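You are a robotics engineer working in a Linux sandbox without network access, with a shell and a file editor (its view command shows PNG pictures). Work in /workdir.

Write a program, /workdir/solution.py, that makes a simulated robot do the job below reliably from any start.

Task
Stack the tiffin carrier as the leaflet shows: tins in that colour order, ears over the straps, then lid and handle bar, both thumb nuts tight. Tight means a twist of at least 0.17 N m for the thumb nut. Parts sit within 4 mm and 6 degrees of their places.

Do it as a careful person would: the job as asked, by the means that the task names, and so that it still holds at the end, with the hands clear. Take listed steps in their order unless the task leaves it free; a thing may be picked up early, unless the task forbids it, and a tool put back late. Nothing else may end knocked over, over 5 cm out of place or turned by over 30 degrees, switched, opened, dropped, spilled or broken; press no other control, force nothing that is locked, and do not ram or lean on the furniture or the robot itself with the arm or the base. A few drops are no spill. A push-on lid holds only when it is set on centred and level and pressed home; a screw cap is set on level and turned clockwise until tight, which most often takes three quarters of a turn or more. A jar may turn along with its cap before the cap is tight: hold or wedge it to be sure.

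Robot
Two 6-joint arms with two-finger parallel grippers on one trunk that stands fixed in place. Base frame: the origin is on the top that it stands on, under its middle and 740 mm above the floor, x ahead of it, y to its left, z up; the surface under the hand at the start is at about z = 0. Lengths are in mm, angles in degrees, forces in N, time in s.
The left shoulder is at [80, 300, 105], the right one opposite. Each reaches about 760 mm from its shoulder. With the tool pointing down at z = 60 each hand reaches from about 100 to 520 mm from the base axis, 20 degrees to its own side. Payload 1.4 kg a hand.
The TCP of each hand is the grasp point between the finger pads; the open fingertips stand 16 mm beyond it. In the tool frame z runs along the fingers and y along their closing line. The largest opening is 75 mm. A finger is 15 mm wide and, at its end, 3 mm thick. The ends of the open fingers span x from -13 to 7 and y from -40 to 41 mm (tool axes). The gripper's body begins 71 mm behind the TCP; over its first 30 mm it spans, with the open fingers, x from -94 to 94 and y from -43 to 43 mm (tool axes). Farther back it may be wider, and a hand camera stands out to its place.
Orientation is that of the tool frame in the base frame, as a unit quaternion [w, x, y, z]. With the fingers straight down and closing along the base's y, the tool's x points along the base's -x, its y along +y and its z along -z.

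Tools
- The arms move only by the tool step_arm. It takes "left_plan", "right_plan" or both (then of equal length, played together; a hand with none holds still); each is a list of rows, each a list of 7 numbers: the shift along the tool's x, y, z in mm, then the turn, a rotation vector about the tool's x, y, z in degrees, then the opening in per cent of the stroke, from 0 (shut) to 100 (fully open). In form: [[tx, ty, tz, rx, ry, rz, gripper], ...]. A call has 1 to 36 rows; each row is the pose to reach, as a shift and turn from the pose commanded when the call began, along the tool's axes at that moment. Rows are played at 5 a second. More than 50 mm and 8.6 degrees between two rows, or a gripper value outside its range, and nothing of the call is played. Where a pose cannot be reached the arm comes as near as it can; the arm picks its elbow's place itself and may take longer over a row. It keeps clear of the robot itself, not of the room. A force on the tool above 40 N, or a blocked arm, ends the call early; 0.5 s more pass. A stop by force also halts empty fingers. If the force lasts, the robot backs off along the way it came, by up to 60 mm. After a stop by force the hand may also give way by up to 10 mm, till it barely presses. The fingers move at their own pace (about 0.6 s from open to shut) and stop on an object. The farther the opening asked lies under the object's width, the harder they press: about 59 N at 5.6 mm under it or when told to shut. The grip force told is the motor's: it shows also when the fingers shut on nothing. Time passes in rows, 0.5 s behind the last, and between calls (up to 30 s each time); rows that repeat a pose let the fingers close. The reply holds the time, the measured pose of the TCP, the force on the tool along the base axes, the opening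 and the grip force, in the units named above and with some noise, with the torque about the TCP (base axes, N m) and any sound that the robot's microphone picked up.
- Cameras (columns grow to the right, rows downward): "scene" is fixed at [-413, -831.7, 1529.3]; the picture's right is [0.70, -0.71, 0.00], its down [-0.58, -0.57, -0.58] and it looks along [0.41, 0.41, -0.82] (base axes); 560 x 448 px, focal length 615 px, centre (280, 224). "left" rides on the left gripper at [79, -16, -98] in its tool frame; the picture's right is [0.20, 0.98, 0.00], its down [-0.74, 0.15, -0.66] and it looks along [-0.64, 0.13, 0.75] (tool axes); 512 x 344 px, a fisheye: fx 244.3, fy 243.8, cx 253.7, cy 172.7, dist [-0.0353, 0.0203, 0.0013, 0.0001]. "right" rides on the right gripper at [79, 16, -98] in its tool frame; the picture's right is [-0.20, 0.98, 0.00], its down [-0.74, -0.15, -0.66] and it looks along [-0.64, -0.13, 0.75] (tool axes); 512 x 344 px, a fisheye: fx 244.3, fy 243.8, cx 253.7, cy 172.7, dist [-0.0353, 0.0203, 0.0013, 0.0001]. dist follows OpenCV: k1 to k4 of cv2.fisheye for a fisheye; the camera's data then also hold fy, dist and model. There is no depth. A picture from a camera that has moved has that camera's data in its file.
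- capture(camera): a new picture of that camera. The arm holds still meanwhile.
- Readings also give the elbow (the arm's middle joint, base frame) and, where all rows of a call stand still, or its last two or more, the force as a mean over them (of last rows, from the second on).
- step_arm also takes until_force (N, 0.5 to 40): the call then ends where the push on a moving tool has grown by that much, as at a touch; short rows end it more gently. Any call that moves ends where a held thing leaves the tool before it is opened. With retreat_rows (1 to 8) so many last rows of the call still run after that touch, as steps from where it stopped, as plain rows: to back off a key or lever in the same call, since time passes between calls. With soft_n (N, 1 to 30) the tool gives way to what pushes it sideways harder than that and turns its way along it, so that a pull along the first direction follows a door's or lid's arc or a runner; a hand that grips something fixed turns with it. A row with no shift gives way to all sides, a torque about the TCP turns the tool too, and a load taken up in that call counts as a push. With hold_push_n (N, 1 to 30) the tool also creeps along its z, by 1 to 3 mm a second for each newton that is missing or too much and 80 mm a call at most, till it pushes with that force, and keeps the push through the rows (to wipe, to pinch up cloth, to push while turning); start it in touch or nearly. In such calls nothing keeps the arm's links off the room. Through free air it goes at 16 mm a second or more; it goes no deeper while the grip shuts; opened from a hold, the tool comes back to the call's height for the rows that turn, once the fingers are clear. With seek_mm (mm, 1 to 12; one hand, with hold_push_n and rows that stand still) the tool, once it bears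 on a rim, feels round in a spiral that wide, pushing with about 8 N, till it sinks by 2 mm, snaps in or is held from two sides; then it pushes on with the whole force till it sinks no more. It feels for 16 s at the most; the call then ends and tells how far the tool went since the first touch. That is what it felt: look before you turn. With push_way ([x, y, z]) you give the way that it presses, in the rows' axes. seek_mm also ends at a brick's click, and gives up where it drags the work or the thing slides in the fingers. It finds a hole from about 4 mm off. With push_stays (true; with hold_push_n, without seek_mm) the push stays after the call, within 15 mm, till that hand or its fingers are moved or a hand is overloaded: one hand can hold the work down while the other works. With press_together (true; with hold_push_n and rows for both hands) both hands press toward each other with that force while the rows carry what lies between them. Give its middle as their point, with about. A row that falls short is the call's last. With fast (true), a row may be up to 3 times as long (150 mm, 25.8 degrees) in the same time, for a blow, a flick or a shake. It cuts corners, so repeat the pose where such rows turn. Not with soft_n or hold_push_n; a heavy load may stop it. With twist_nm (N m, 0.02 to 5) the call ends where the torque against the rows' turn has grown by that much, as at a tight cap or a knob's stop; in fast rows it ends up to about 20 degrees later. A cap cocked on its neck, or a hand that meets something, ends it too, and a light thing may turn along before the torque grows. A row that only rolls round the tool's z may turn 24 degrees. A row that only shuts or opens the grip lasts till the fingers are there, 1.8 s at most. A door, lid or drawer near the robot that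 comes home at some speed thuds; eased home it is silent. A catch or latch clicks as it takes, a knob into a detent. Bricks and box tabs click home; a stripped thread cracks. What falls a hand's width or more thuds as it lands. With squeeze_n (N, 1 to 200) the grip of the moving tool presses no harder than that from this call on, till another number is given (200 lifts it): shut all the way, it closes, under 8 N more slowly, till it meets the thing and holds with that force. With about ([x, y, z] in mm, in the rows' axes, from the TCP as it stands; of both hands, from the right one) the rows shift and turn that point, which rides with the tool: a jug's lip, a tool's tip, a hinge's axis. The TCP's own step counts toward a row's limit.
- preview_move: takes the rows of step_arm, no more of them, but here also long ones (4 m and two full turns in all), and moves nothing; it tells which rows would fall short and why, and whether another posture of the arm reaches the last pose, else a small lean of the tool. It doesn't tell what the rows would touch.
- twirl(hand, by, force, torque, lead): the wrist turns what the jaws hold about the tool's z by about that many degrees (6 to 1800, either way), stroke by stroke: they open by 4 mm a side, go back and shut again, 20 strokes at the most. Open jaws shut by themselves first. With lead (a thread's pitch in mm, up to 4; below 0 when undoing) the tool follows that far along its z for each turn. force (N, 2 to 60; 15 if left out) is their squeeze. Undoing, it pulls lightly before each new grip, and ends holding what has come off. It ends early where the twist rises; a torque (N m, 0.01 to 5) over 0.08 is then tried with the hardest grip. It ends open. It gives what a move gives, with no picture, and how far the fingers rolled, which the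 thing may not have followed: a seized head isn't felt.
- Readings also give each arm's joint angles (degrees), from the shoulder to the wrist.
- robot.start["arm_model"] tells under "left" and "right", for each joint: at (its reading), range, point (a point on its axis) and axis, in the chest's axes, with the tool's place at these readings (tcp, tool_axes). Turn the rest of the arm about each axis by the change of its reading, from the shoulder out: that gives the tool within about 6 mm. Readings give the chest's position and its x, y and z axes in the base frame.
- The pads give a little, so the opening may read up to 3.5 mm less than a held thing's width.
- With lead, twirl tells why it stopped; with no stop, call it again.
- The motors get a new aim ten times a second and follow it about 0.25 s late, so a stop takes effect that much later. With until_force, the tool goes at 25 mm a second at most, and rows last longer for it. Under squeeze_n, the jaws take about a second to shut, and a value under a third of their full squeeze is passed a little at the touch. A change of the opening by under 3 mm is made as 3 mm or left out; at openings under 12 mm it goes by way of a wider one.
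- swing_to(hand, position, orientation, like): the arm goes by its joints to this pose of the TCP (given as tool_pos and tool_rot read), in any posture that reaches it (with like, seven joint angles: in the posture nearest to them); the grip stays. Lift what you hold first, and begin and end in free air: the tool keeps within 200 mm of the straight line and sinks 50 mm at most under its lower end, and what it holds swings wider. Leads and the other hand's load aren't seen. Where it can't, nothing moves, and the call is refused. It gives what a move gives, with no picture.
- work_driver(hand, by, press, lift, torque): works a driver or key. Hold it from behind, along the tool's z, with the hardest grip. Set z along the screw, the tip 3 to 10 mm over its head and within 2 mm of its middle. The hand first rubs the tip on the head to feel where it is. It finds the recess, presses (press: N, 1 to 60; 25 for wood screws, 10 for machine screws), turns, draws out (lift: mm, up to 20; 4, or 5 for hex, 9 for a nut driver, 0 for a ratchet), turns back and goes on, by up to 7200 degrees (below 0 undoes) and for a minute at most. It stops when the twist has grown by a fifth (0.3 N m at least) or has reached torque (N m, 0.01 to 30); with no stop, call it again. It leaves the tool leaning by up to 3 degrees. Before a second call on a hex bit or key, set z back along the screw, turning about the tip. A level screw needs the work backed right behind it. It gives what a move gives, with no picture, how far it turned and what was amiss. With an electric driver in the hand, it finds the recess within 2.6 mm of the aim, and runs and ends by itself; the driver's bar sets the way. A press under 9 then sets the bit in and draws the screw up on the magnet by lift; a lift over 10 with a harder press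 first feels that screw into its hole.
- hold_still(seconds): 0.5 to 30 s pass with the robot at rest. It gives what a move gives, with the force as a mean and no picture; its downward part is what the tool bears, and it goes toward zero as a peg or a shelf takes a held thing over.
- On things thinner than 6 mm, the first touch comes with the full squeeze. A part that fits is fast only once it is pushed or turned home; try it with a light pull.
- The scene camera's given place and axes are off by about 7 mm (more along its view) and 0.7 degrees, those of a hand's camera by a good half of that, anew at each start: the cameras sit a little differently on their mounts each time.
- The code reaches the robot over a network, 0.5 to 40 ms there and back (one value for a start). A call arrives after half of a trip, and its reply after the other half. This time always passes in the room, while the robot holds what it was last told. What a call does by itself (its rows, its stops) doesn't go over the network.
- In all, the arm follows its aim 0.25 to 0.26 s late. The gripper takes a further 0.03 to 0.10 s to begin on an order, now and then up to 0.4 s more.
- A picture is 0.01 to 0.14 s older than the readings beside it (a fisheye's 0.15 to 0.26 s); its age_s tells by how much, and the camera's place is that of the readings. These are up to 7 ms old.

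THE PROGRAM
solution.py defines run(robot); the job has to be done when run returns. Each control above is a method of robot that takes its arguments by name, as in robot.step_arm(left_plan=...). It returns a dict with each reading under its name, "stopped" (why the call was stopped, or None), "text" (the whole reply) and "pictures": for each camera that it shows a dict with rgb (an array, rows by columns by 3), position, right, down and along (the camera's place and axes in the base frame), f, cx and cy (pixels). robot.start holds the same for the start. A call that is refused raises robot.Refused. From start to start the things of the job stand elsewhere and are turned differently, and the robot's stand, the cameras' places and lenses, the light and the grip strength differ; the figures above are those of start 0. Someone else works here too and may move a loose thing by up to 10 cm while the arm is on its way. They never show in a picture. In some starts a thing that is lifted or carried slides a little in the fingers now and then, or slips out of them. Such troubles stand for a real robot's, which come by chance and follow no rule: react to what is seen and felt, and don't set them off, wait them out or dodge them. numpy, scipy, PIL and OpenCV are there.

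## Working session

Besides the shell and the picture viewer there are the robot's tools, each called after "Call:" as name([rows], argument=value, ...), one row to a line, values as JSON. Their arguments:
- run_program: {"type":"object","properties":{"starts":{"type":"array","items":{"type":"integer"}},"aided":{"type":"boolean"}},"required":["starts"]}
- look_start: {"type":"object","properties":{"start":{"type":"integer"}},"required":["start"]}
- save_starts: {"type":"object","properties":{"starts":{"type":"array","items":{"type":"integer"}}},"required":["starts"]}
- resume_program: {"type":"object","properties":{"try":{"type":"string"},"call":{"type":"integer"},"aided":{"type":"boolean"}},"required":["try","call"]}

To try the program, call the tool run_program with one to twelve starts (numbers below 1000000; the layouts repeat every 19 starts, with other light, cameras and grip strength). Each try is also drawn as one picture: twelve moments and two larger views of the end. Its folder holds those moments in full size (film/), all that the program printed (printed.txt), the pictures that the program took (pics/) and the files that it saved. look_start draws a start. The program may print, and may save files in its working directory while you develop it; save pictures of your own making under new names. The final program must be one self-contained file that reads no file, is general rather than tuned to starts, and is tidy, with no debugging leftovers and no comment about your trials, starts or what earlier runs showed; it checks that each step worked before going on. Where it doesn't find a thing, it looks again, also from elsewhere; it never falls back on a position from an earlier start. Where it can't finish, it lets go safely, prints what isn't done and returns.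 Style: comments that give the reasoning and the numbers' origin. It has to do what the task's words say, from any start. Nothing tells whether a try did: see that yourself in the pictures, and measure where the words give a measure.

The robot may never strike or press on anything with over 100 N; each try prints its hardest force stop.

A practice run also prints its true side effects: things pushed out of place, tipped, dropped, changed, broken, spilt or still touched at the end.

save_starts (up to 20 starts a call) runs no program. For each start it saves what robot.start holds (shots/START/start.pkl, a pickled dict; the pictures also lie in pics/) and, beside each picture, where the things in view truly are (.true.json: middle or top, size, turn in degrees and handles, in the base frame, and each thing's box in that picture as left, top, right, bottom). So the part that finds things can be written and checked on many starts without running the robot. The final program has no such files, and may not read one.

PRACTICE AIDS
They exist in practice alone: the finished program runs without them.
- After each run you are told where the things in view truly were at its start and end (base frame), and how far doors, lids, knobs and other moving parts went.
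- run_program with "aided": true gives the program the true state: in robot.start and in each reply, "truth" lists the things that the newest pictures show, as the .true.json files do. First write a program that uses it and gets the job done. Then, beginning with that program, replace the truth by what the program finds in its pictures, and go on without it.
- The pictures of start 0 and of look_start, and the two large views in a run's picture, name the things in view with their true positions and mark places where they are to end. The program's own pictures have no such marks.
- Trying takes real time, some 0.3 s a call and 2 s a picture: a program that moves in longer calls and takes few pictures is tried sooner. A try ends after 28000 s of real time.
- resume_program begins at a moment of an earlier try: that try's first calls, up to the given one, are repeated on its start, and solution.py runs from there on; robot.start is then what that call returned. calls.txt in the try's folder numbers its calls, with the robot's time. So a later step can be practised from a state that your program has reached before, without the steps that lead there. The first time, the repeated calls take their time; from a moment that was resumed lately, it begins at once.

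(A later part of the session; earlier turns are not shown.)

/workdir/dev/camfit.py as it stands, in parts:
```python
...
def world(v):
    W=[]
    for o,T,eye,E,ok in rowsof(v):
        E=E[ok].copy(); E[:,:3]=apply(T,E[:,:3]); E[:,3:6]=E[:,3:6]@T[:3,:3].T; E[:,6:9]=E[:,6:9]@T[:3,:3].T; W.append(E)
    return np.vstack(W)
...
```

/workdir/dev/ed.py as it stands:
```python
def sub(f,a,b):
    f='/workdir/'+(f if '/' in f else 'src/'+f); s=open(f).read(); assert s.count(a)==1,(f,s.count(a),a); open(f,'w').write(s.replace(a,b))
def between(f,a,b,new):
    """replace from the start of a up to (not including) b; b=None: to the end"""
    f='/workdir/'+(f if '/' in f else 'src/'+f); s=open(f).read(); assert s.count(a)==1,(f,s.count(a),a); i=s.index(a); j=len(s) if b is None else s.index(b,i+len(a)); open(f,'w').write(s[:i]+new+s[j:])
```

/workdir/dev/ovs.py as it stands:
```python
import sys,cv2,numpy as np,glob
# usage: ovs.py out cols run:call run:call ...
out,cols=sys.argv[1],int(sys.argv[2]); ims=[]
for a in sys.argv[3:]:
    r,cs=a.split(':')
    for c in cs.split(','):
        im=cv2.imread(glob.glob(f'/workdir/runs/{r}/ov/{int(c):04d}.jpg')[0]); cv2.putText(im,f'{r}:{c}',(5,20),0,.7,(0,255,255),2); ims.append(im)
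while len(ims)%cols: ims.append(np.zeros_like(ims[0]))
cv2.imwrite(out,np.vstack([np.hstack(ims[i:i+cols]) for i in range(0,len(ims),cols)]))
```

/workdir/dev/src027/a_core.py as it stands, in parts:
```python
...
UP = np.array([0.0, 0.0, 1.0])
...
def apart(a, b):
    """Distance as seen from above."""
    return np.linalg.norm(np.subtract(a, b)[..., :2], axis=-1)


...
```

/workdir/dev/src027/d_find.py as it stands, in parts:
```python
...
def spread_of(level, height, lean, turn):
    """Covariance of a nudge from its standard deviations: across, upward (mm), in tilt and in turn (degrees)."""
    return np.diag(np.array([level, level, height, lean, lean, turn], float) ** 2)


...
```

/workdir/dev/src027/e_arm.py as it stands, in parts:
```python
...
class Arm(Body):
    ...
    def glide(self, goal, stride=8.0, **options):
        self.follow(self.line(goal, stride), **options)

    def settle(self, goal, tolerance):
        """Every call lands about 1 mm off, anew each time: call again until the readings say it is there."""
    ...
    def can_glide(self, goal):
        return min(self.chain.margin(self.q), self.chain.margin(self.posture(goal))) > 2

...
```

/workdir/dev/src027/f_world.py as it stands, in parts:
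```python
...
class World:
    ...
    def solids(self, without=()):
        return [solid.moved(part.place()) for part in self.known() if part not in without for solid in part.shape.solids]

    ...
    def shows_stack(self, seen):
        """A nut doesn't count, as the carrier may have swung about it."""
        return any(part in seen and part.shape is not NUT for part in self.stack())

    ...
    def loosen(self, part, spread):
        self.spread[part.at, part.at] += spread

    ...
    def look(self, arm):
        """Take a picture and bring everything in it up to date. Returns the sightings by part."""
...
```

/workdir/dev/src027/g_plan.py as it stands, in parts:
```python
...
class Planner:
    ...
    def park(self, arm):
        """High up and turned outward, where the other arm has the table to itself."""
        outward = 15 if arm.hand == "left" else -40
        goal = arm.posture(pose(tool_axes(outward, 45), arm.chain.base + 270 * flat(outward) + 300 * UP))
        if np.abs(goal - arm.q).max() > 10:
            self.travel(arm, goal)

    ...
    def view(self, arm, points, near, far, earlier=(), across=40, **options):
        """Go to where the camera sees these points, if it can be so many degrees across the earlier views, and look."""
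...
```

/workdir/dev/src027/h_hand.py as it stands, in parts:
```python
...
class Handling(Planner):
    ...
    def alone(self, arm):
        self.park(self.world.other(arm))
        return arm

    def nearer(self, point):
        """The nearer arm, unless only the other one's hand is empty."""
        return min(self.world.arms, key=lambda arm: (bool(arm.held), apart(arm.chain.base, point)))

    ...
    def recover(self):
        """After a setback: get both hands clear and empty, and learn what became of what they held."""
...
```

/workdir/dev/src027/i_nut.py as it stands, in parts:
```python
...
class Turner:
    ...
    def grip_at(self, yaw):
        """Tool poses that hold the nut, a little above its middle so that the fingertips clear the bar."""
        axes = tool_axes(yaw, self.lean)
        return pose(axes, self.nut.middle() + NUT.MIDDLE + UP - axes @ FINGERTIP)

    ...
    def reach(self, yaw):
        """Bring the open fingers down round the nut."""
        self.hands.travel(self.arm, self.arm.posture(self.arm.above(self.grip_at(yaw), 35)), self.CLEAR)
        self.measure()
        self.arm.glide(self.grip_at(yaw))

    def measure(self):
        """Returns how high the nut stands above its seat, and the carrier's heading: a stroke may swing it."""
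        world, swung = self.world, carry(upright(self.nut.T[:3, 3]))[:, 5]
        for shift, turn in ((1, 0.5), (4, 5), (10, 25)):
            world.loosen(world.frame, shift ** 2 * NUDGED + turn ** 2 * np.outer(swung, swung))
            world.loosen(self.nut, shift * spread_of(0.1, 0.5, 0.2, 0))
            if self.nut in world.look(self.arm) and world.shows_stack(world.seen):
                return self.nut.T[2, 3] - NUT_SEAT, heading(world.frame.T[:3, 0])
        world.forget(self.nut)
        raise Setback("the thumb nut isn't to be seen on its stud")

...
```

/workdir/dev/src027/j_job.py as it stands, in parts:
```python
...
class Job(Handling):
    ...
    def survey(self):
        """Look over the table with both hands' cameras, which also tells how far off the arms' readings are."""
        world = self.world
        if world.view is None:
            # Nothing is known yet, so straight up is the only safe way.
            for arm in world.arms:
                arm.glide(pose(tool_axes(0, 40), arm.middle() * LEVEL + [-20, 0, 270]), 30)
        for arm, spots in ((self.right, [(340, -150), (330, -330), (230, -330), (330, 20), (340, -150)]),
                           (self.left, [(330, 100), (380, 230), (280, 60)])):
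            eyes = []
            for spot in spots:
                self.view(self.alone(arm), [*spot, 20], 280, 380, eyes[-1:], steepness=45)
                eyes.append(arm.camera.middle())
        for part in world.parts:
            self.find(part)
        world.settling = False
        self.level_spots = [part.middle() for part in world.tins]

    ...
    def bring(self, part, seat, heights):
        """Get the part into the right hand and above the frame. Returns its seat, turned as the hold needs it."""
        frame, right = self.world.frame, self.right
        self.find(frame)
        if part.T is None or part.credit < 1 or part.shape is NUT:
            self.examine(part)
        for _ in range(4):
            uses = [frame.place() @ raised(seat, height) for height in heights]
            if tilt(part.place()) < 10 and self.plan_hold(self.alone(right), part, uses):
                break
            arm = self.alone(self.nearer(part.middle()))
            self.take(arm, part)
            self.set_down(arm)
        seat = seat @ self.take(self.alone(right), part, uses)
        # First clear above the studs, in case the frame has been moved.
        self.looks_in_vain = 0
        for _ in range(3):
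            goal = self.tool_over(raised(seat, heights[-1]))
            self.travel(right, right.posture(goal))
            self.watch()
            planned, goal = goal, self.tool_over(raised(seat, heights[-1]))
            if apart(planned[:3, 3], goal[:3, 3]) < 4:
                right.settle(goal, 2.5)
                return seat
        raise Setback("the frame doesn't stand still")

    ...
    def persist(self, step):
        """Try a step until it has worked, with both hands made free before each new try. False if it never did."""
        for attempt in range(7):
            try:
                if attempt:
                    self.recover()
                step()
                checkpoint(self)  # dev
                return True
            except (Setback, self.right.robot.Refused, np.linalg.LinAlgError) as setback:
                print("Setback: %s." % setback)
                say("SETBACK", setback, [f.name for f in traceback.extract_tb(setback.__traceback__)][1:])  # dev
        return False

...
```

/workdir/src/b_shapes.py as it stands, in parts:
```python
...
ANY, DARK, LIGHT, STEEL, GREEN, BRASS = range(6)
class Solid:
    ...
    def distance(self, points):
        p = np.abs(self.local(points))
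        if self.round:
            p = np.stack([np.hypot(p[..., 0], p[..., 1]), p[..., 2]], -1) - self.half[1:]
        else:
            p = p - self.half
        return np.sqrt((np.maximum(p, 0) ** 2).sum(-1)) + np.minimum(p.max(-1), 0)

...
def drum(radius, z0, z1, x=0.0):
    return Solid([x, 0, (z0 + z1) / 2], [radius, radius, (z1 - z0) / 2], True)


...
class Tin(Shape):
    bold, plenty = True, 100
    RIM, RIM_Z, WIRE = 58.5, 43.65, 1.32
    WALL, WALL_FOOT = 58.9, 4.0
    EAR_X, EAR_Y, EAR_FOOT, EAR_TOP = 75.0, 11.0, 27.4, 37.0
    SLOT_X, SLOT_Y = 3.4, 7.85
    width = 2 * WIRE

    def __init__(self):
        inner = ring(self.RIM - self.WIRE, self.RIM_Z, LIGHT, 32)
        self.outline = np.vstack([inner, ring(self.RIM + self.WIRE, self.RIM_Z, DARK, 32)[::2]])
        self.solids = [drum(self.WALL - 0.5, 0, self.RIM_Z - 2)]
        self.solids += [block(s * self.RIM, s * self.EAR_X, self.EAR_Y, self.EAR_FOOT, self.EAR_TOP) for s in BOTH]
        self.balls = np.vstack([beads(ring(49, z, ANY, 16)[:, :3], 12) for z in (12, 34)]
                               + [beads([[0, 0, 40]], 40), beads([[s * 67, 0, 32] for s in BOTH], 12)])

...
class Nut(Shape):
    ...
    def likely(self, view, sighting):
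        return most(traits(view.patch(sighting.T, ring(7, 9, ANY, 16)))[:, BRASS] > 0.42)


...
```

View /tmp/a.jpg

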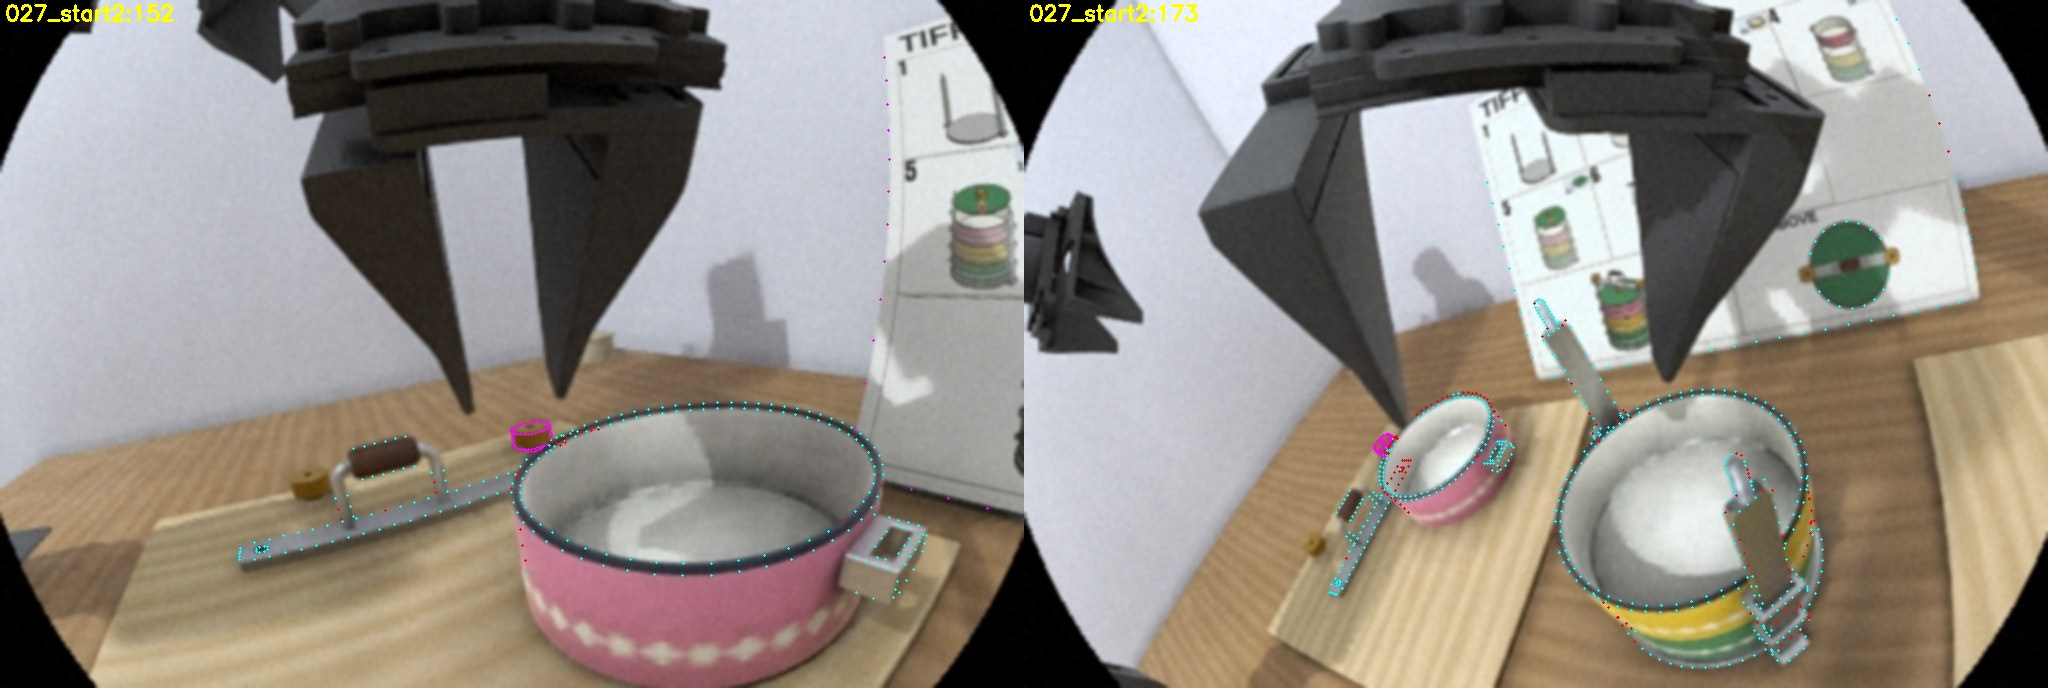

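```bash
cd /workdir && cat > /tmp/e1.py <<'EOF'
exec(open('/workdir/dev/ed.py').read())
sub('b_shapes.py', """    RIM, RIM_Z, WIRE = 58.5, 43.65, 1.32
    WALL, WALL_FOOT = 58.9, 4.0
    EAR_X, EAR_Y, EAR_FOOT, EAR_TOP = 75.0, 11.0, 27.4, 37.0
    SLOT_X, SLOT_Y = 3.4, 7.85
""", """    RIM, RIM_Z, WIRE = 58.5, 43.65, 1.3
    WALL, WALL_FOOT = 59.9, 3.9
    EAR_X, EAR_Y, EAR_FOOT, EAR_TOP = 74.9, 10.9, 27.2, 36.8
    SLOT_X, SLOT_Y = 3.45, 8.0
""")
sub('b_shapes.py', "self.solids = [drum(self.WALL - 0.5, 0, self.RIM_Z - 2)]", "self.solids = [drum(self.WALL - 1, 0, self.RIM_Z - 2)]")
sub('j_job.py', "self.view(self.alone(arm), [*spot, 20], 280, 380, eyes[-1:], steepness=45)", "self.view(self.alone(arm), [*spot, 20], 280, 380, eyes[-1:], steepness=45, without=world.parts)")
sub('j_job.py', """                right.settle(goal, 2.5)
""", """                if right.can_glide(goal):
                    right.settle(goal, 2.5)
""")
sub('j_job.py', """        self.recover()
        for arm in self.world.arms:
            self.park(arm)
""", """        try:
            self.recover()
        finally:
            for arm in self.world.arms:
                self.park(arm)
""")
EOF
python3 /tmp/e1.py; for r in 20 28 36; do echo == $r; sed -n '1,/CHECKPOINT 1/p' runs/027_start$r/dev.txt | cut -c1-200 | grep -a "look\|SETB\|CHECK" | grep -a "nut\|SETB\|CHECK"; python3 dev/tr.py 027_start$r 0 30 nut | grep cap | grep nut | head -2; done
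```

```text
== 20
27 49s look l 1.0 tin2:0.67/161/1 bar6:0.99/70/1 nut7:0.84/83/0 | tin0:0.60/18/-1
30 54s look l 1.6 tin0:0.90/138/9 tin2:0.73/166/2 nut7:0.75/66/7 lea5:1.00/58/0 | 
46 91s look l 0.8 tin0:0.98/57/4 tin2:0.87/144/1 nut7:0.90/68/15 bar6:1.00/23/4 fra4:0.61/215/8 lea5:1.00/53/2 | 
69 139s look l 0.5 tin2:0.77/100/1 nut7:1.00/22/1 bar6:0.97/76/2 lea5:1.00/22/5 | 
72 144s look l 0.4 tin0:0.84/163/8 tin2:0.81/79/1 nut7:0.75/70/2 lea5:0.94/30/2 | 
80 157s SETBACK the thumb nut is nowhere to be seen ['survey', 'find']
98 184s look r 0.5 tin2:0.96/158/5 tin0:0.95/64/3 tin1:0.80/97/3 lid3:0.82/74/0 fra4:0.85/188/13 bar6:0.97/71/1 nut7:0.76/70/3 nut8:0.82/70/0 | 
102 195s look l 0.3 tin0:0.88/67/1 tin2:0.83/165/1 nut7:0.95/65/2 nut8:0.87/89/2 bar6:0.95/77/1 lea5:0.98/61/1 | 
105 199s look l 0.2 tin2:0.81/65/7 nut8:0.85/82/3 bar6:0.98/62/2 nut7:0.88/65/6 | 
108 203s look l 0.6 tin0:0.84/138/4 tin2:0.88/111/4 nut7:0.75/54/9 fra4:0.58/115/12 lea5:1.00/28/0 nut8:0.88/65/0 | nut8:0.33/75/-1
108 203s CHECKPOINT 1
8 cap r [('nut', 276, 214, 11, 4, 43), ('nut', 341, 221, 12, -6, 90)]
11 cap r [('nut', 276, 214, 11, 4, 43), ('nut', 341, 221, 12, -6, 90)]
== 28
27 47s look l 0.5 tin2:0.96/138/29 tin1:0.93/108/8 bar6:1.00/76/3 nut7:1.00/68/0 | 
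38 68s look l 0.4 tin2:0.95/111/8 tin1:0.98/116/2 tin0:0.67/139/9 bar6:0.99/76/1 nut7:0.86/64/7 fra4:0.82/95/10 lea5:1.00/56/2 | 
46 83s look l 0.5 tin2:0.92/140/2 tin1:0.87/85/1 nut7:0.98/65/3 bar6:0.88/50/3 fra4:0.71/145/13 lea5:1.00/30/2 | 
54 98s look l 0.4 tin2:0.96/154/9 tin1:0.98/109/2 nut7:0.95/65/1 bar6:0.98/48/1 fra4:0.82/201/6 | 
62 116s look l 0.2 tin1:0.89/166/3 tin2:0.98/79/1 bar6:1.00/73/1 nut7:0.93/65/0 lea5:1.00/19/5 | 
70 132s SETBACK the thumb nut is nowhere to be seen ['survey', 'find']
97 174s look l 0.5 tin1:0.85/127/6 tin2:0.99/154/4 bar6:1.00/65/1 nut7:0.98/65/0 nut8:0.98/66/0 | 
100 179s CHECKPOINT 1
8 cap r [('nut', 476, 306, 15, -108, 0), ('nut', 311, 349, 15, -176, 0)]
11 cap r [('nut', 476, 306, 15, -108, 0), ('nut', 311, 349, 15, -176, 0)]
== 36
27 48s look l 0.9 tin1:0.91/67/4 tin2:0.90/49/2 bar6:0.97/73/3 nut7:1.00/70/0 | 
33 56s look l 0.5 tin2:0.94/106/3 tin1:0.95/152/2 bar6:0.97/73/1 nut7:0.93/65/2M fra4:0.88/64/8 lea5:0.95/38/5 | 
41 71s look l 0.3 tin2:0.93/144/8 tin1:0.82/42/3 bar6:1.00/70/1 nut7:0.96/56/1 lea5:1.00/46/2 | 
49 86s look l 0.4 tin2:0.96/139/2 tin1:1.00/77/1 lid3:1.00/25/6 tin0:0.68/124/15 bar6:0.90/29/1 fra4:0.77/200/9 nut7:1.00/45/2 lea5:1.00/30/5 | 
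52 90s look l 0.4 tin1:0.96/77/12 tin2:0.96/71/0 bar6:1.00/72/1 nut7:0.97/66/0 | 
60 106s look l 0.2 tin1:0.89/112/8 nut7:0.93/38/1 bar6:1.00/34/0 lea5:0.96/49/4 | 
65 116s SETBACK the thumb nut is nowhere to be seen ['survey', 'find']
86 148s look l 0.7 tin2:0.93/166/1 tin1:0.88/122/3 nut7:0.95/65/1 bar6:0.97/69/3 lea5:1.00/51/1 nut8:0.87/70/0 | 
89 154s look l 0.2 tin2:0.87/91/3 tin1:0.95/19/2 nut7:0.98/52/10 nut8:0.93/65/0 bar6:1.00/44/1 | 
89 154s CHECKPOINT 1
8 cap r [('nut', 344, 264, 11, -18, 50), ('nut', 388, 242, 15, -26, 0)]
11 cap r [('nut', 344, 264, 11, -18, 50), ('nut', 388, 242, 15, -26, 0)]
```

```bash
cd /workdir && cat > /tmp/e2.py <<'EOF'
exec(open('/workdir/dev/ed.py').read())
between('h_hand.py', '''        spots = np.mgrid[140:560:40''', '''            view = self.world.view
''', '''        spots = np.mgrid[140:560:40, -520:460:40, 10:11].reshape(3, -1).T.astype(float)
        for solid in self.world.solids():
            spots = spots[solid.distance(spots + 20 * UP) > 5]
        # A part that has been seen before can't have gone far.
        worth, eyes = np.exp(-apart(spots, part.last_seen) / (400 if self.world.settling else 150)), []
        far = min(340, 0.75 * part.shape.sight)
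        for _ in range(20):
            if part.T is not None:
                return
            middle = spots[np.argmax((apart(spots[:, None], spots) < 90) @ worth)]
            self.view(self.alone(self.nearer(middle)), middle, 0.7 * far, far, eyes[-2:], steepness=45, without=self.world.parts)
''')
EOF
python3 /tmp/e2.py; rm -f /tmp/a.jpg; python3 dev/ovs.py /tmp/a.jpg 2 027_start22:733,737 027_start24:566 027_start36:900,904,972;  grep -a "^7[23][0-9] " runs/027_start22/dev.txt | cut -c1-200;  grep -a "^5[56][0-9] " runs/027_start24/dev.txt | grep -av TRUTH | cut -c1-200;  grep -a "^8[6-9][0-9] \|^90[0-4] " runs/027_start36/dev.txt | cut -c1-200
```

```text
723 1108s look r 0.3 lid3:0.89/35/1 tin1:0.97/31/1 tin0:0.71/36/2 nut8:0.98/72/0 nut7:0.91/51/1 fra4:0.78/48/1 lea5:0.95/36/1 | bar6:0.59/39/-1
723 1108s   REL nut err [ 0.41 -1.41  0.31] 0.00 true [ 68.00   0.91 170.00] -55.00 tilt 0 0
723 1108s   REL nut err [ 0.02 -0.47  0.75] 0.00 true [-68.62   0.36 170.00] -72.00 tilt 0 0
723 1108s nut height 0.75S [-68.63  -0.14] [-1.33 -0.23 -1.61]
723 1108s TRUTH  [('handl', [403.0, -133.0, 179.0], 19.0, 0), ('thumb', [466.0, -111.0, 170.0], 144.0, 0), ('thumb', [337.0, -156.0, 170.0], -53.0, 0)]
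724 1110s CHECKPOINT 9
725 1114s best r 1719 room 8.6 margin 31.7 cost 4.8 [ 18.00  -1.00   4.00 -34.00  -6.00 -46.00]
728 1119s look r 0.5 lid3:0.79/31/5 nut8:0.75/65/5 bar6:0.73/42/9 nut7:0.85/55/4 lea5:1.00/24/2 | 
728 1119s   REL nut err [ 0.49 -1.36  0.26] 0.00 true [ 68.00   0.91 170.00] -55.00 tilt 0 0
728 1119s   REL nut err [ 0.07 -0.10  0.41] 0.00 true [-68.62   0.36 170.00] -72.00 tilt 0 0
729 1121s settle 0 [-0.05 -0.43  1.23 -0.01 -0.19  0.01]
730 1123s press F [-3.0, -2.0, 7.6] T [0.04, -0.12, 0.01] Tz 0.004 w 14.8 0.2 q [ 18  -1  14 -42  -6 -46] 
730 1123s [-2.08 -1.69 -3.11] lean 34.39090297116687
733 1127s look l 0.3 nut7:0.96/52/1 lea5:1.00/20/0 | bar6:0.60/23/-1
733 1127s   REL nut err [ 0.51 -1.35  0.19] 0.00 true [ 68.00   0.91 170.00] -55.00 tilt 0 0
733 1127s   REL nut err [ 0.06 -0.10  0.41] 0.00 true [-68.62   0.36 170.00] -72.00 tilt 0 0
735 1129s look l 0.3 nut7:0.96/52/1 lea5:1.00/20/0 | bar6:0.56/23/-1
735 1129s   REL nut err [ 0.50 -1.34  0.07] 0.00 true [ 68.00   0.91 170.00] -55.00 tilt 0 0
735 1129s   REL nut err [ 0.06 -0.10  0.41] 0.00 true [-68.62   0.36 170.00] -72.00 tilt 0 0
737 1130s look l 0.3 nut7:0.98/53/0 lea5:1.00/20/0 | bar6:0.56/23/-1
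737 1130s   REL nut err [ 0.49 -1.32 -0.15] 0.00 true [ 68.00   0.91 170.00] -55.00 tilt 0 0
737 1130s   REL nut err [ 0.06 -0.10  0.41] 0.00 true [-68.62   0.36 170.00] -72.00 tilt 0 0
737 1130s SETBACK the thumb nut isn't to be seen on its stud ['tighten', 'tighten', 'reach', 'measure']
550 762s look r 0.5 lid3:0.92/46/2 tin2:0.97/38/3 tin0:0.74/21/2 nut8:1.00/66/0 bar6:0.83/50/2 nut7:0.88/50/1 fra4:0.67/30/0 lea5:1.00/54/1 | 
550 762s   REL nut err [-1.30 -0.93  0.04] 0.00 true [ 69.46   0.74 170.00] 33.00 tilt 0 0
550 762s   REL nut err [ 0.09 -0.50 -0.26] 0.00 true [-68.36   0.15 175.00] 71.00 tilt 0 0
550 762s   sits thumb nut True [ 0.36  0.09 -0.26 -0.56  0.26 -0.40] rise -0.2
550 762s stroke 31 135.0
553 765s look r 0.2 lid3:0.92/46/1 tin2:0.91/42/3 tin0:0.77/28/2 nut8:0.86/66/1 bar6:0.72/45/8 fra4:0.67/27/8 lea5:0.98/44/3 | nut7:0.82/20/-1
553 765s   REL nut err [-1.32 -0.94  0.02] 0.00 true [ 69.46   0.74 170.00] 33.00 tilt 0 0
553 765s   REL nut err [-0.11  0.13  0.35] 0.00 true [-68.36   0.15 175.00] 71.00 tilt 0 0
556 768s look r 0.3 lid3:0.95/42/2 tin2:0.91/45/3 tin0:0.79/27/2 nut8:0.78/61/1 fra4:0.90/49/2 lea5:1.00/37/3 | tin1:0.45/40/-1
556 768s   REL nut err [-1.33 -0.93  0.00] 0.00 true [ 69.46   0.74 170.00] 33.00 tilt 0 0
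556 768s   REL nut err [-0.15  0.22  0.29] 0.00 true [-68.36   0.15 175.00] 71.00 tilt 0 0
562 783s look r 0.5 lid3:0.91/42/1 tin2:0.96/44/3 tin0:0.77/24/2 bar6:0.87/21/4 fra4:0.80/49/5 lea5:1.00/37/2 | tin1:0.44/39/-1 nut8:0.72/73/-1
562 783s   REL nut err [-1.35 -0.92 -0.02] 0.00 true [ 69.46   0.74 170.00] 33.00 tilt 0 0
562 783s   REL nut err [-0.14  0.19  1.32] 0.00 true [-68.36   0.15 174.00] -63.00 tilt 0 0
564 785s look r 0.4 lid3:0.91/41/0 tin2:0.98/53/1 tin0:0.75/26/0 bar6:0.87/21/2 fra4:0.80/50/2 lea5:1.00/37/2 | tin1:0.38/40/-1 nut8:0.78/72/-1
564 785s   REL nut err [-1.36 -0.90 -0.02] 0.00 true [ 69.46   0.74 170.00] 33.00 tilt 0 0
564 785s   REL nut err [-0.14  0.16  1.31] 0.00 true [-68.36   0.15 174.00] -63.00 tilt 0 0
566 786s look r 0.5 lid3:0.91/43/0 tin2:1.00/51/1 tin0:0.72/23/1 bar6:0.82/20/2 fra4:0.77/50/3 lea5:1.00/37/2 | tin1:0.43/40/-1 nut8:0.82/73/-1
566 786s   REL nut err [-1.38 -0.88 -0.01] 0.00 true [ 69.46   0.74 170.00] 33.00 tilt 0 0
566 786s   REL nut err [-0.13  0.14  1.30] 0.00 true [-68.36   0.15 174.00] -63.00 tilt 0 0
566 786s SETBACK the thumb nut isn't to be seen on its stud ['screw_on', 'run_down', 'measure']
874 1276s twist [ 0.01  0.04  0.02  0.06  0.17  0.11  0.07  0.12  0.14  0.13  0.17  0.17  0.46  0.28 -0.02] friction 0.10
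878 1280s look l 0.7 lid3:0.73/47/20 tin1:0.71/19/10 tin2:0.74/44/11 tin0:0.62/19/3 nut7:0.86/54/2 fra4:0.82/31/3 lea5:1.00/51/4 | bar6:0.30/38/-1
878 1280s   REL nut err [-1.01  0.31 -0.03] 0.00 true [ 69.01  -0.20 170.00] -22.00 tilt 0 0
878 1280s   REL nut err [-0.70 -0.76  0.29] 0.00 true [-67.99   1.19 170.00] -38.00 tilt 0 0
878 1280s TRUTH  [('handl', [354.0, -160.0, 179.0], 91.0, 0), ('thumb', [354.0, -228.0, 170.0], -127.0, 0), ('thumb', [353.0, -91.0, 170.0], -111.0, 0)]
878 1280s turned 0.3
880 1282s settle 2 [-0.16  0.88  0.25 -0.08 -0.11 -0.01]
896 1294s twist [0.02 0.14 0.15 0.35 0.16 0.24 0.34 0.21 0.26 0.23 0.27 0.32 0.62 0.21 0.32] friction 0.10
900 1298s look l 1.0 lid3:0.69/49/27 lea5:0.98/51/10 | tin2:0.58/43/-1 nut7:0.51/49/-1 bar6:0.41/25/-1 fra4:0.47/23/-1
900 1298s   REL nut err [-1.26 -1.13 -0.01] 0.00 true [ 69.25   1.25 170.00] -35.00 tilt 0 0
900 1298s   REL nut err [-0.32  0.56  0.25] 0.00 true [-68.36  -0.15 170.00] -37.00 tilt 0 0
902 1300s look l 1.2 lid3:0.73/50/3 fra4:0.60/31/6 lea5:0.98/51/3 | tin1:0.43/28/-1 tin2:0.60/43/-1 nut7:0.78/53/40 bar6:0.47/32/-1
902 1300s   REL nut err [-1.27  0.06 -0.01] 0.00 true [ 69.26   0.04 170.00] -36.00 tilt 0 0
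902 1300s   REL nut err [-0.33 -0.65  0.24] 0.00 true [-68.35   1.05 170.00] -38.00 tilt 0 0
904 1302s look l 0.8 lid3:0.76/47/1 tin1:0.61/29/17 tin2:0.76/44/5 fra4:0.75/25/5 lea5:0.98/51/2 | nut7:0.83/51/36 bar6:0.33/34/-1
904 1302s   REL nut err [-1.28  0.04 -0.03] 0.00 true [ 69.26   0.04 170.00] -36.00 tilt 0 0
904 1302s   REL nut err [-0.31 -0.67  0.23] 0.00 true [-68.35   1.05 170.00] -38.00 tilt 0 0
904 1302s SETBACK the thumb nut isn't to be seen on its stud ['tighten', 'tighten', 'measure']
```

View /tmp/a.jpg

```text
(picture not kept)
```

```bash
cd /workdir && export OMP_NUM_THREADS=1 OPENBLAS_NUM_THREADS=1 && cat > /tmp/e3.py <<'EOF'
exec(open('/workdir/dev/ed.py').read())
sub('b_shapes.py', "[:, BRASS] > 0.42)", "[:, BRASS] > 0.35)")
sub('i_nut.py', """        self.measure()
        self.arm.glide(self.grip_at(yaw))

    def measure(self):""", """        # From up here, the carrier may lie below the picture's edge.
        self.measure(nut_only=True)
        self.arm.glide(self.grip_at(yaw))

    def measure(self, nut_only=False):""")
sub('i_nut.py', """            world.loosen(self.nut, shift * spread_of(0.1, 0.5, 0.2, 0))
            if self.nut in world.look(self.arm) and world.shows_stack(world.seen):""", """            world.loosen(self.nut, spread_of(0.15 * shift, 0.5 * shift ** 0.5, 0.2 * shift, 0))
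            if self.nut in world.look(self.arm) and (nut_only or world.shows_stack(world.seen)):""")
EOF
python3 /tmp/e3.py; (timeout 560 python3 dev/t13.py 027_start24 570 > /dev/null 2>&1 &  timeout 560 python3 dev/t13.py 027_start36 975; wait); grep -a "^5[56][0-9] " /tmp/rp/027_start24/dev.txt | cut -c1-200; grep -a "^8[6-9][0-9] \|^9[0-9][0-9] " /tmp/rp/027_start36/dev.txt | cut -c1-200
```

```text
550 0s look r 0.6 lea5:1.00/28/2 | lid3:0.18/26/-1 tin1:0.15/82/-1 tin0:0.06/30/-1 tin2:0.28/94/-1 nut7:0.33/22/-1 bar6:0.21/32/-1
553 0s look r 0.6 lea5:0.97/29/3 | lid3:0.21/27/-1 tin1:0.17/68/-1 tin0:0.34/45/-1 tin2:0.18/64/-1 nut7:0.44/23/-1 bar6:0.31/27/-1
556 0s look r 1.0 nut7:0.75/22/1M lea5:1.00/24/3 | lid3:0.28/27/-1 tin1:0.16/59/-1 tin0:0.24/31/-1 tin2:0.35/76/-1 bar6:0.41/27/-1
562 0s look r 1.3 nut7:0.80/23/20 lea5:1.00/24/2 | lid3:0.24/27/-1 tin1:0.20/58/-1 tin0:0.27/39/-1 tin2:0.32/75/-1 bar6:0.34/33/-1
564 0s look r 1.2 nut7:0.87/21/8 lea5:1.00/24/1 | lid3:0.34/27/-1 tin1:0.19/50/-1 tin0:0.28/48/-1 tin2:0.39/73/-1 bar6:0.31/33/-1
566 0s look r 1.3 nut7:0.87/21/7 lea5:1.00/24/2 | lid3:0.25/26/-1 tin1:0.15/71/-1 tin0:0.23/41/-1 tin2:0.31/75/-1 bar6:0.35/35/-1
878 0s look l 0.4 lid3:0.78/47/17 tin1:0.75/22/15 tin2:0.76/43/6 nut7:0.88/54/2 fra4:0.82/31/4 lea5:1.00/51/4 | bar6:0.33/40/-1
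900 0s look l 0.6 lid3:0.73/49/29 tin2:0.66/39/30 lea5:0.98/51/12 | tin1:0.43/21/-1 nut7:0.53/53/-1 bar6:0.27/28/-1 fra4:0.32/22/-1
902 0s look l 0.9 lid3:0.65/50/4 tin2:0.61/21/7 fra4:0.60/26/4 lea5:0.98/51/3 | tin1:0.57/19/-1 nut7:0.75/53/39 bar6:0.28/34/-1
904 0s look l 0.6 lid3:0.74/48/1 tin1:0.65/21/12 tin2:0.71/43/3 fra4:0.81/24/4 lea5:0.98/51/2 | nut7:0.79/51/38 bar6:0.32/35/-1
914 0s look r 0.3 lid3:0.85/53/5 tin0:0.63/33/29 nut7:0.98/65/2 bar6:0.95/36/10 nut8:0.93/64/9 fra4:0.67/27/10 lea5:1.00/24/14 | 
917 0s look r 0.1 lid3:0.85/18/1 bar6:0.95/39/18 nut7:0.86/66/6 lea5:1.00/32/5 | 
920 0s look r 0.1 lid3:0.95/20/2 bar6:0.95/38/10 nut7:0.95/65/1 lea5:1.00/26/2 | 
927 0s look r 0.1 bar6:0.98/39/1 nut7:0.93/65/3 lea5:1.00/26/2 | 
932 0s look r 0.1 lid3:0.91/31/2 bar6:1.00/33/21 nut7:0.96/21/3 nut8:0.98/65/9 lea5:1.00/45/4 | 
937 0s look l 0.3 lid3:0.81/51/6 nut7:0.97/73/1 bar6:0.62/43/7 nut8:0.94/29/7 lea5:1.00/46/3 | 
956 0s look l 0.5 lid3:0.83/50/3 tin1:0.81/34/11 tin2:0.68/55/6 nut7:0.62/66/3 fra4:0.76/28/3 lea5:1.00/51/3 | bar6:0.27/31/-1
968 0s look l 0.8 lid3:0.69/50/11 lea5:1.00/52/9 | tin1:0.51/39/-1 tin2:0.53/56/-1 nut7:0.51/61/-1 bar6:0.48/27/-1 fra4:0.40/27/-1
970 0s look l 0.5 lid3:0.73/50/2 tin1:0.61/31/20 tin2:0.83/44/2 fra4:0.80/27/0 lea5:1.00/52/2 | nut7:0.88/57/51 bar6:0.30/38/-1 nut8:0.70/25/-1
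972 0s look l 0.6 lid3:0.83/44/2 tin1:0.70/45/7 tin2:0.72/51/4 nut8:0.81/25/13 fra4:0.80/27/1 lea5:1.00/52/1 | nut7:0.92/57/39 bar6:0.27/39/-1
972 0s right stand [ 6.00  1.66 -0.29 -0.14 -0.40  0.22] off [ 0.32 -0.29  0.07  0.38  0.94 -3.60] bend [ 0.00  0.04  0.05  0.53  1.24  0.45] cam [ 74.87  16.59 -97.50] +- [ 0.61  0.24  0.23] fr [ 0.0
972 0s left stand [-3.21  3.20 -0.14 -0.04 -0.64  0.41] off [ 0.59  0.09 -0.35  0.22  0.35 -1.68] bend [ 0.00  0.04  0.11  0.54  1.31  0.53] cam [ 79.99 -14.41 -95.72] +- [ 0.65  0.29  0.30] fr [ 0.00
972 0s tin ([356.4, -144.0, 8.3], 79.7, 0.5)
972 0s tin ([356.7, -145.3, 90.8], 79.5, 0.4)
972 0s tin ([357.2, -144.8, 49.5], 79.4, 0.2)
972 0s lid ([356.2, -144.7, 129.0], 75.3, 0.6)
972 0s frame ([356.0, -144.9, 0.3], 79.4, 0.4)
972 0s leaflet ([535.8, -125.5, 0.4], 0.1, 0.1)
972 0s handle bar ([356.6, -144.5, 157.2], 79.7, 0.5)
972 0s thumb nut None
972 0s thumb nut ([343.8, -211.2, 163.5], -19.9, 1.1)
```

```bash
cd /workdir && grep -a " look \|SKIP" /tmp/rp/027_start24/dev.txt | head -60 | cut -c1-170; echo;  grep -a " look \|CHECK" runs/027_start24/dev.txt | head -30 | cut -c1-170
```

```text
8 0s look r 2.4 tin0:0.89/139/0 tin1:0.88/107/1 | 
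11 0s look r 0.9 tin1:0.84/166/1 lid3:0.94/76/1 | 
14 0s look r 1.6 lid3:0.97/76/1 tin1:0.85/166/1 lea5:0.94/45/1 | 
17 0s look r 1.7 tin0:0.96/48/2 lea5:1.00/22/0 tin2:0.91/148/0 bar6:0.98/50/0 | 
20 0s look r 0.9 lid3:1.00/26/1 tin2:0.88/48/6 lea5:1.00/36/2 | 
24 0s look l 0.1 tin0:0.97/108/1 tin2:0.91/116/1 | 
27 0s look l 0.3 tin0:0.87/103/3 bar6:0.99/72/4 | 
30 0s look l 0.9 tin0:1.00/123/4 tin2:0.98/110/1 bar6:1.00/42/2 nut7:0.96/65/0 nut8:0.90/66/0 | 
34 0s look r 0.6 tin1:0.88/75/4 lea5:0.88/48/6 | tin2:0.50/142/-1
37 0s look r 0.3 tin1:0.83/160/3 lea5:0.80/33/5 | 
43 0s look r 0.2 tin1:0.90/109/1 lea5:0.79/32/1 | 
46 0s look r 0.7 tin1:0.88/109/1 tin0:0.89/166/2 tin2:0.94/51/0 lea5:0.95/18/2 bar6:0.76/69/4 | 
60 0s look r 0.6 tin1:0.94/109/0 tin0:0.93/166/2 tin2:0.86/97/2 lea5:0.90/18/2 bar6:0.79/69/1 | 
63 0s look r 1.0 tin1:0.91/109/0 tin0:0.90/166/5 tin2:1.00/33/3 bar6:0.75/70/4 | 
70 0s look r 1.0 tin1:0.90/110/0 tin0:0.90/166/2 tin2:0.91/52/3 bar6:0.80/69/1 | 
75 0s look r 1.0 tin1:0.90/109/0 tin0:0.90/166/1 tin2:0.91/41/2 bar6:0.84/68/1 | 
77 0s look r 1.0 tin1:0.88/109/0 tin0:0.90/166/0 tin2:0.91/41/1 bar6:0.86/68/1 | 
80 0s look r 1.0 tin1:0.93/109/0 tin0:0.92/166/2 tin2:0.93/41/1 bar6:0.82/69/1 | 
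83 0s look r 1.0 tin1:0.87/109/0 tin0:0.90/166/0 tin2:1.00/29/0 bar6:0.80/69/1 | 
86 0s look r 0.5 tin1:0.87/109/0 tin0:0.81/163/1 tin2:0.70/41/1 | 
90 0s look r 0.5 tin1:0.89/109/1 tin0:0.75/162/3 | tin2:0.52/50/-1
91 0s SKIP hand_over the frame isn't where it was
94 0s look r 0.9 tin0:0.82/164/2 tin2:0.90/18/0 | tin1:0.18/121/-1 bar6:0.60/43/-1
95 0s SKIP hand_over the frame isn't where it was
98 0s look r 0.6 tin0:0.83/135/1 bar6:0.81/68/2 | tin1:0.18/125/-1
101 0s look r 0.5 tin0:0.93/42/2 | tin1:0.23/122/-1
106 0s look r 0.4 tin0:0.98/48/11 tin1:0.59/89/20 bar6:0.96/26/4 | 
109 0s look r 0.5 tin1:0.57/89/4 tin0:1.00/47/9 tin2:0.82/76/2 lea5:1.00/20/3 bar6:0.80/69/2 | 
123 0s look r 0.3 tin1:0.64/85/11M tin0:1.00/51/6 tin2:0.79/104/2 lea5:1.00/22/1 bar6:0.82/69/1 | 
126 0s look r 1.1 tin1:0.60/87/9 tin0:1.00/51/2 tin2:0.93/43/1 lea5:0.96/22/3 bar6:0.79/69/0 | 
130 0s look r 0.7 tin1:0.62/87/3 tin0:1.00/52/1 tin2:0.88/56/3 lea5:1.00/22/2 bar6:0.79/69/2 | 
133 0s look r 0.3 tin1:0.63/87/9M tin0:0.95/63/1 tin2:0.91/41/1 lea5:0.95/19/2 bar6:0.77/69/0 | 
135 0s look r 0.3 tin1:0.67/83/12 tin0:0.94/65/0 tin2:0.93/40/0 lea5:1.00/19/2 bar6:0.77/69/0 | 
138 0s look r 0.3 tin1:0.69/83/4 tin0:0.95/64/0 tin2:0.87/44/2 lea5:1.00/22/3 bar6:0.81/71/1 | 
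149 0s look r 0.4 tin1:0.71/83/2 tin0:0.98/64/1 tin2:0.90/47/1 lea5:1.00/22/1 bar6:0.80/69/1 | 
152 0s look r 0.5 tin1:0.63/88/3 tin0:0.97/64/2 tin2:0.97/35/1 lea5:1.00/19/3 bar6:0.75/71/1 | 
155 0s look r 0.8 tin1:0.66/89/2 tin0:0.94/64/0 tin2:0.96/25/1 bar6:0.81/71/1 | 
158 0s look r 0.8 tin1:0.63/91/21 tin0:0.94/65/8 tin2:1.00/23/1 bar6:0.81/71/3 | 
159 0s SKIP hand_over the frame isn't where it was
162 0s look r 0.3 bar6:0.81/71/1 | tin1:0.25/100/-1 tin0:0.32/60/-1
163 0s SKIP hand_over the frame isn't where it was
166 0s look r 0.8 tin2:0.60/101/2 lea5:1.00/25/2 | tin1:0.17/105/-1 tin0:0.22/66/-1
169 0s look r 0.4 tin2:1.00/36/2 nut7:0.98/69/1 nut8:0.90/26/4 bar6:0.98/63/3 | tin1:0.14/105/-1 tin0:0.22/62/-1
175 0s look r 0.5 tin2:1.00/38/14 nut7:0.97/70/3 nut8:0.95/20/1 bar6:0.97/65/4 | tin1:0.31/63/-1 tin0:0.39/42/-1
178 0s look r 0.7 tin2:1.00/38/4 lea5:1.00/30/3 bar6:0.87/69/2 | tin1:0.30/58/-1 tin0:0.45/29/-1
183 0s look r 0.3 tin2:1.00/37/4 lea5:0.97/37/3 bar6:0.86/68/1 | tin1:0.28/55/-1 tin0:0.43/28/-1
186 0s look r 0.7 tin2:1.00/37/4 lea5:1.00/23/1 bar6:0.89/70/1 | tin1:0.31/57/-1 tin0:0.45/29/-1
190 0s look r 1.2 tin0:0.50/30/10 tin2:1.00/38/4 lea5:0.96/23/3 bar6:0.89/69/3 | tin1:0.32/63/-1
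193 0s look r 1.7 tin2:1.00/38/4 lea5:0.91/21/4 bar6:0.84/68/1 | tin1:0.32/67/-1 tin0:0.37/36/-1
195 0s look r 1.2 tin2:1.00/38/4 lea5:0.91/21/1 bar6:0.82/69/1 | tin1:0.23/59/-1 tin0:0.45/31/-1
198 0s look r 2.3 tin2:1.00/38/4 lea5:1.00/23/1 bar6:0.83/70/2 | tin1:0.26/66/-1 tin0:0.41/32/-1
201 0s look r 1.1 tin2:1.00/38/3 lea5:0.96/23/4 bar6:0.88/70/1 | tin1:0.28/66/-1 tin0:0.47/32/-1
204 0s look r 1.0 tin2:1.00/39/5 lea5:0.92/22/3 bar6:0.82/71/1 | tin1:0.36/68/-1 tin0:0.43/28/-1
207 0s look r 1.1 tin0:0.56/25/11 tin2:1.00/39/4 lea5:0.96/21/6 bar6:0.82/72/3 | tin1:0.35/67/-1
222 0s look r 0.7 tin0:0.56/30/6 tin2:1.00/40/7 lea5:1.00/21/4 bar6:0.81/72/1 | tin1:0.34/68/-1
223 0s SKIP hand_over the frame isn't where it was
226 0s look r 0.4 lea5:0.96/22/2 bar6:0.82/71/2 | tin1:0.22/79/-1 tin0:0.32/35/-1 tin2:0.37/55/-1
226 0s SKIP hand_over the frame isn't where it was
229 0s look r 0.4 lea5:1.00/27/3 bar6:0.86/68/4 | tin1:0.18/80/-1 tin0:0.40/18/-1 tin2:0.19/79/-1
232 0s look r 0.4 lid3:0.98/43/1 | tin1:0.02/79/-1 tin0:0.09/30/-1 tin2:0.10/82/-1

8 12s look r 1.7 tin0:0.89/139/0 tin1:0.84/108/0 | 
11 18s look r 1.4 tin1:0.83/166/1 lid3:0.94/76/0 | 
14 22s look r 2.1 lid3:0.97/76/1 tin1:0.85/166/1 lea5:0.93/44/1 | 
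17 28s look r 1.5 tin0:0.94/48/2 lea5:1.00/22/0 tin2:0.89/148/0 fra4:0.64/191/9 bar6:1.00/50/0 | 
20 33s look r 0.8 lid3:1.00/26/5 tin2:0.89/45/6 lea5:1.00/35/1 | fra4:0.25/154/-1
24 43s look l 0.1 tin0:0.98/108/1 tin2:0.89/117/2 | 
27 48s look l 0.1 tin0:0.87/103/3 bar6:0.99/72/3 | 
30 52s look l 0.4 tin0:1.00/124/4 tin2:0.97/110/2 bar6:1.00/42/2 nut7:0.95/65/0 nut8:0.89/65/0 | 
30 52s CHECKPOINT 1
34 61s look r 0.5 tin1:0.90/75/4 tin2:0.80/73/5 fra4:0.72/97/4 lea5:0.88/48/9 | 
34 61s CHECKPOINT 2
37 66s look r 0.3 tin1:0.81/161/6 lea5:0.80/33/4 | 
43 72s look r 0.2 tin1:0.90/112/2 lea5:0.79/32/1 | 
46 78s look r 0.5 tin1:0.84/112/1 tin0:0.89/166/2 tin2:0.92/61/1 fra4:0.84/103/3 bar6:0.76/69/4 | 
60 88s look r 0.3 tin1:0.84/112/0 tin0:0.92/166/2 tin2:0.89/93/1 fra4:0.81/91/2 bar6:0.80/69/1 | 
63 92s look r 0.3 tin1:0.88/112/0 tin0:0.90/166/5 tin2:0.88/41/4 fra4:0.86/103/2 bar6:0.78/70/4 | 
70 96s look r 0.3 tin1:0.86/112/0 tin0:0.89/166/2 tin2:0.86/56/5 fra4:0.84/109/3 bar6:0.79/69/1 | 
75 100s look r 0.5 tin1:0.84/113/0 tin0:0.89/166/1 tin2:0.82/48/3 fra4:0.84/96/2 bar6:0.86/68/1 | 
77 102s look r 0.3 tin1:0.86/113/0 tin0:0.89/166/0 tin2:0.82/48/2 fra4:0.74/95/1 bar6:0.86/68/1 | 
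80 104s look r 0.3 tin1:0.86/110/0 tin0:0.91/166/2 tin2:0.82/49/4 fra4:0.84/91/1 bar6:0.82/69/1 | 
83 107s look r 0.3 tin1:0.86/108/0 tin0:0.90/166/0 tin2:0.91/32/2 fra4:0.87/103/1 bar6:0.80/69/1 | 
86 111s look r 0.3 tin1:0.84/105/0 tin0:0.81/164/2 tin2:0.69/50/2 fra4:0.89/68/2 | 
90 115s look r 0.4 tin1:0.90/103/1 tin0:0.75/163/4 fra4:0.87/67/1 | tin2:0.55/53/-1
94 119s look r 0.8 tin1:0.92/133/1 tin0:0.81/165/3 tin2:0.80/84/2 fra4:0.89/78/0 | bar6:0.56/46/-1
98 125s look r 0.3 tin1:0.92/140/2 tin0:0.84/136/1 tin2:0.89/85/2 fra4:0.74/133/1 lea5:1.00/27/1 bar6:0.81/68/2 | 
98 125s CHECKPOINT 3
101 130s look r 0.2 tin0:0.90/157/4 bar6:0.89/71/3 | 
106 136s look r 0.4 tin0:0.96/110/9 bar6:0.97/38/3 | 
109 141s look r 0.4 tin0:0.93/110/1 tin1:0.90/79/3 tin2:0.86/75/1 fra4:0.69/70/0 lea5:1.00/19/4 bar6:0.79/69/3 | 
123 151s look r 0.4 tin0:0.93/110/2 tin1:0.96/69/3 tin2:0.86/102/1 fra4:0.71/71/1 lea5:1.00/21/1 bar6:0.82/69/1 | 
```

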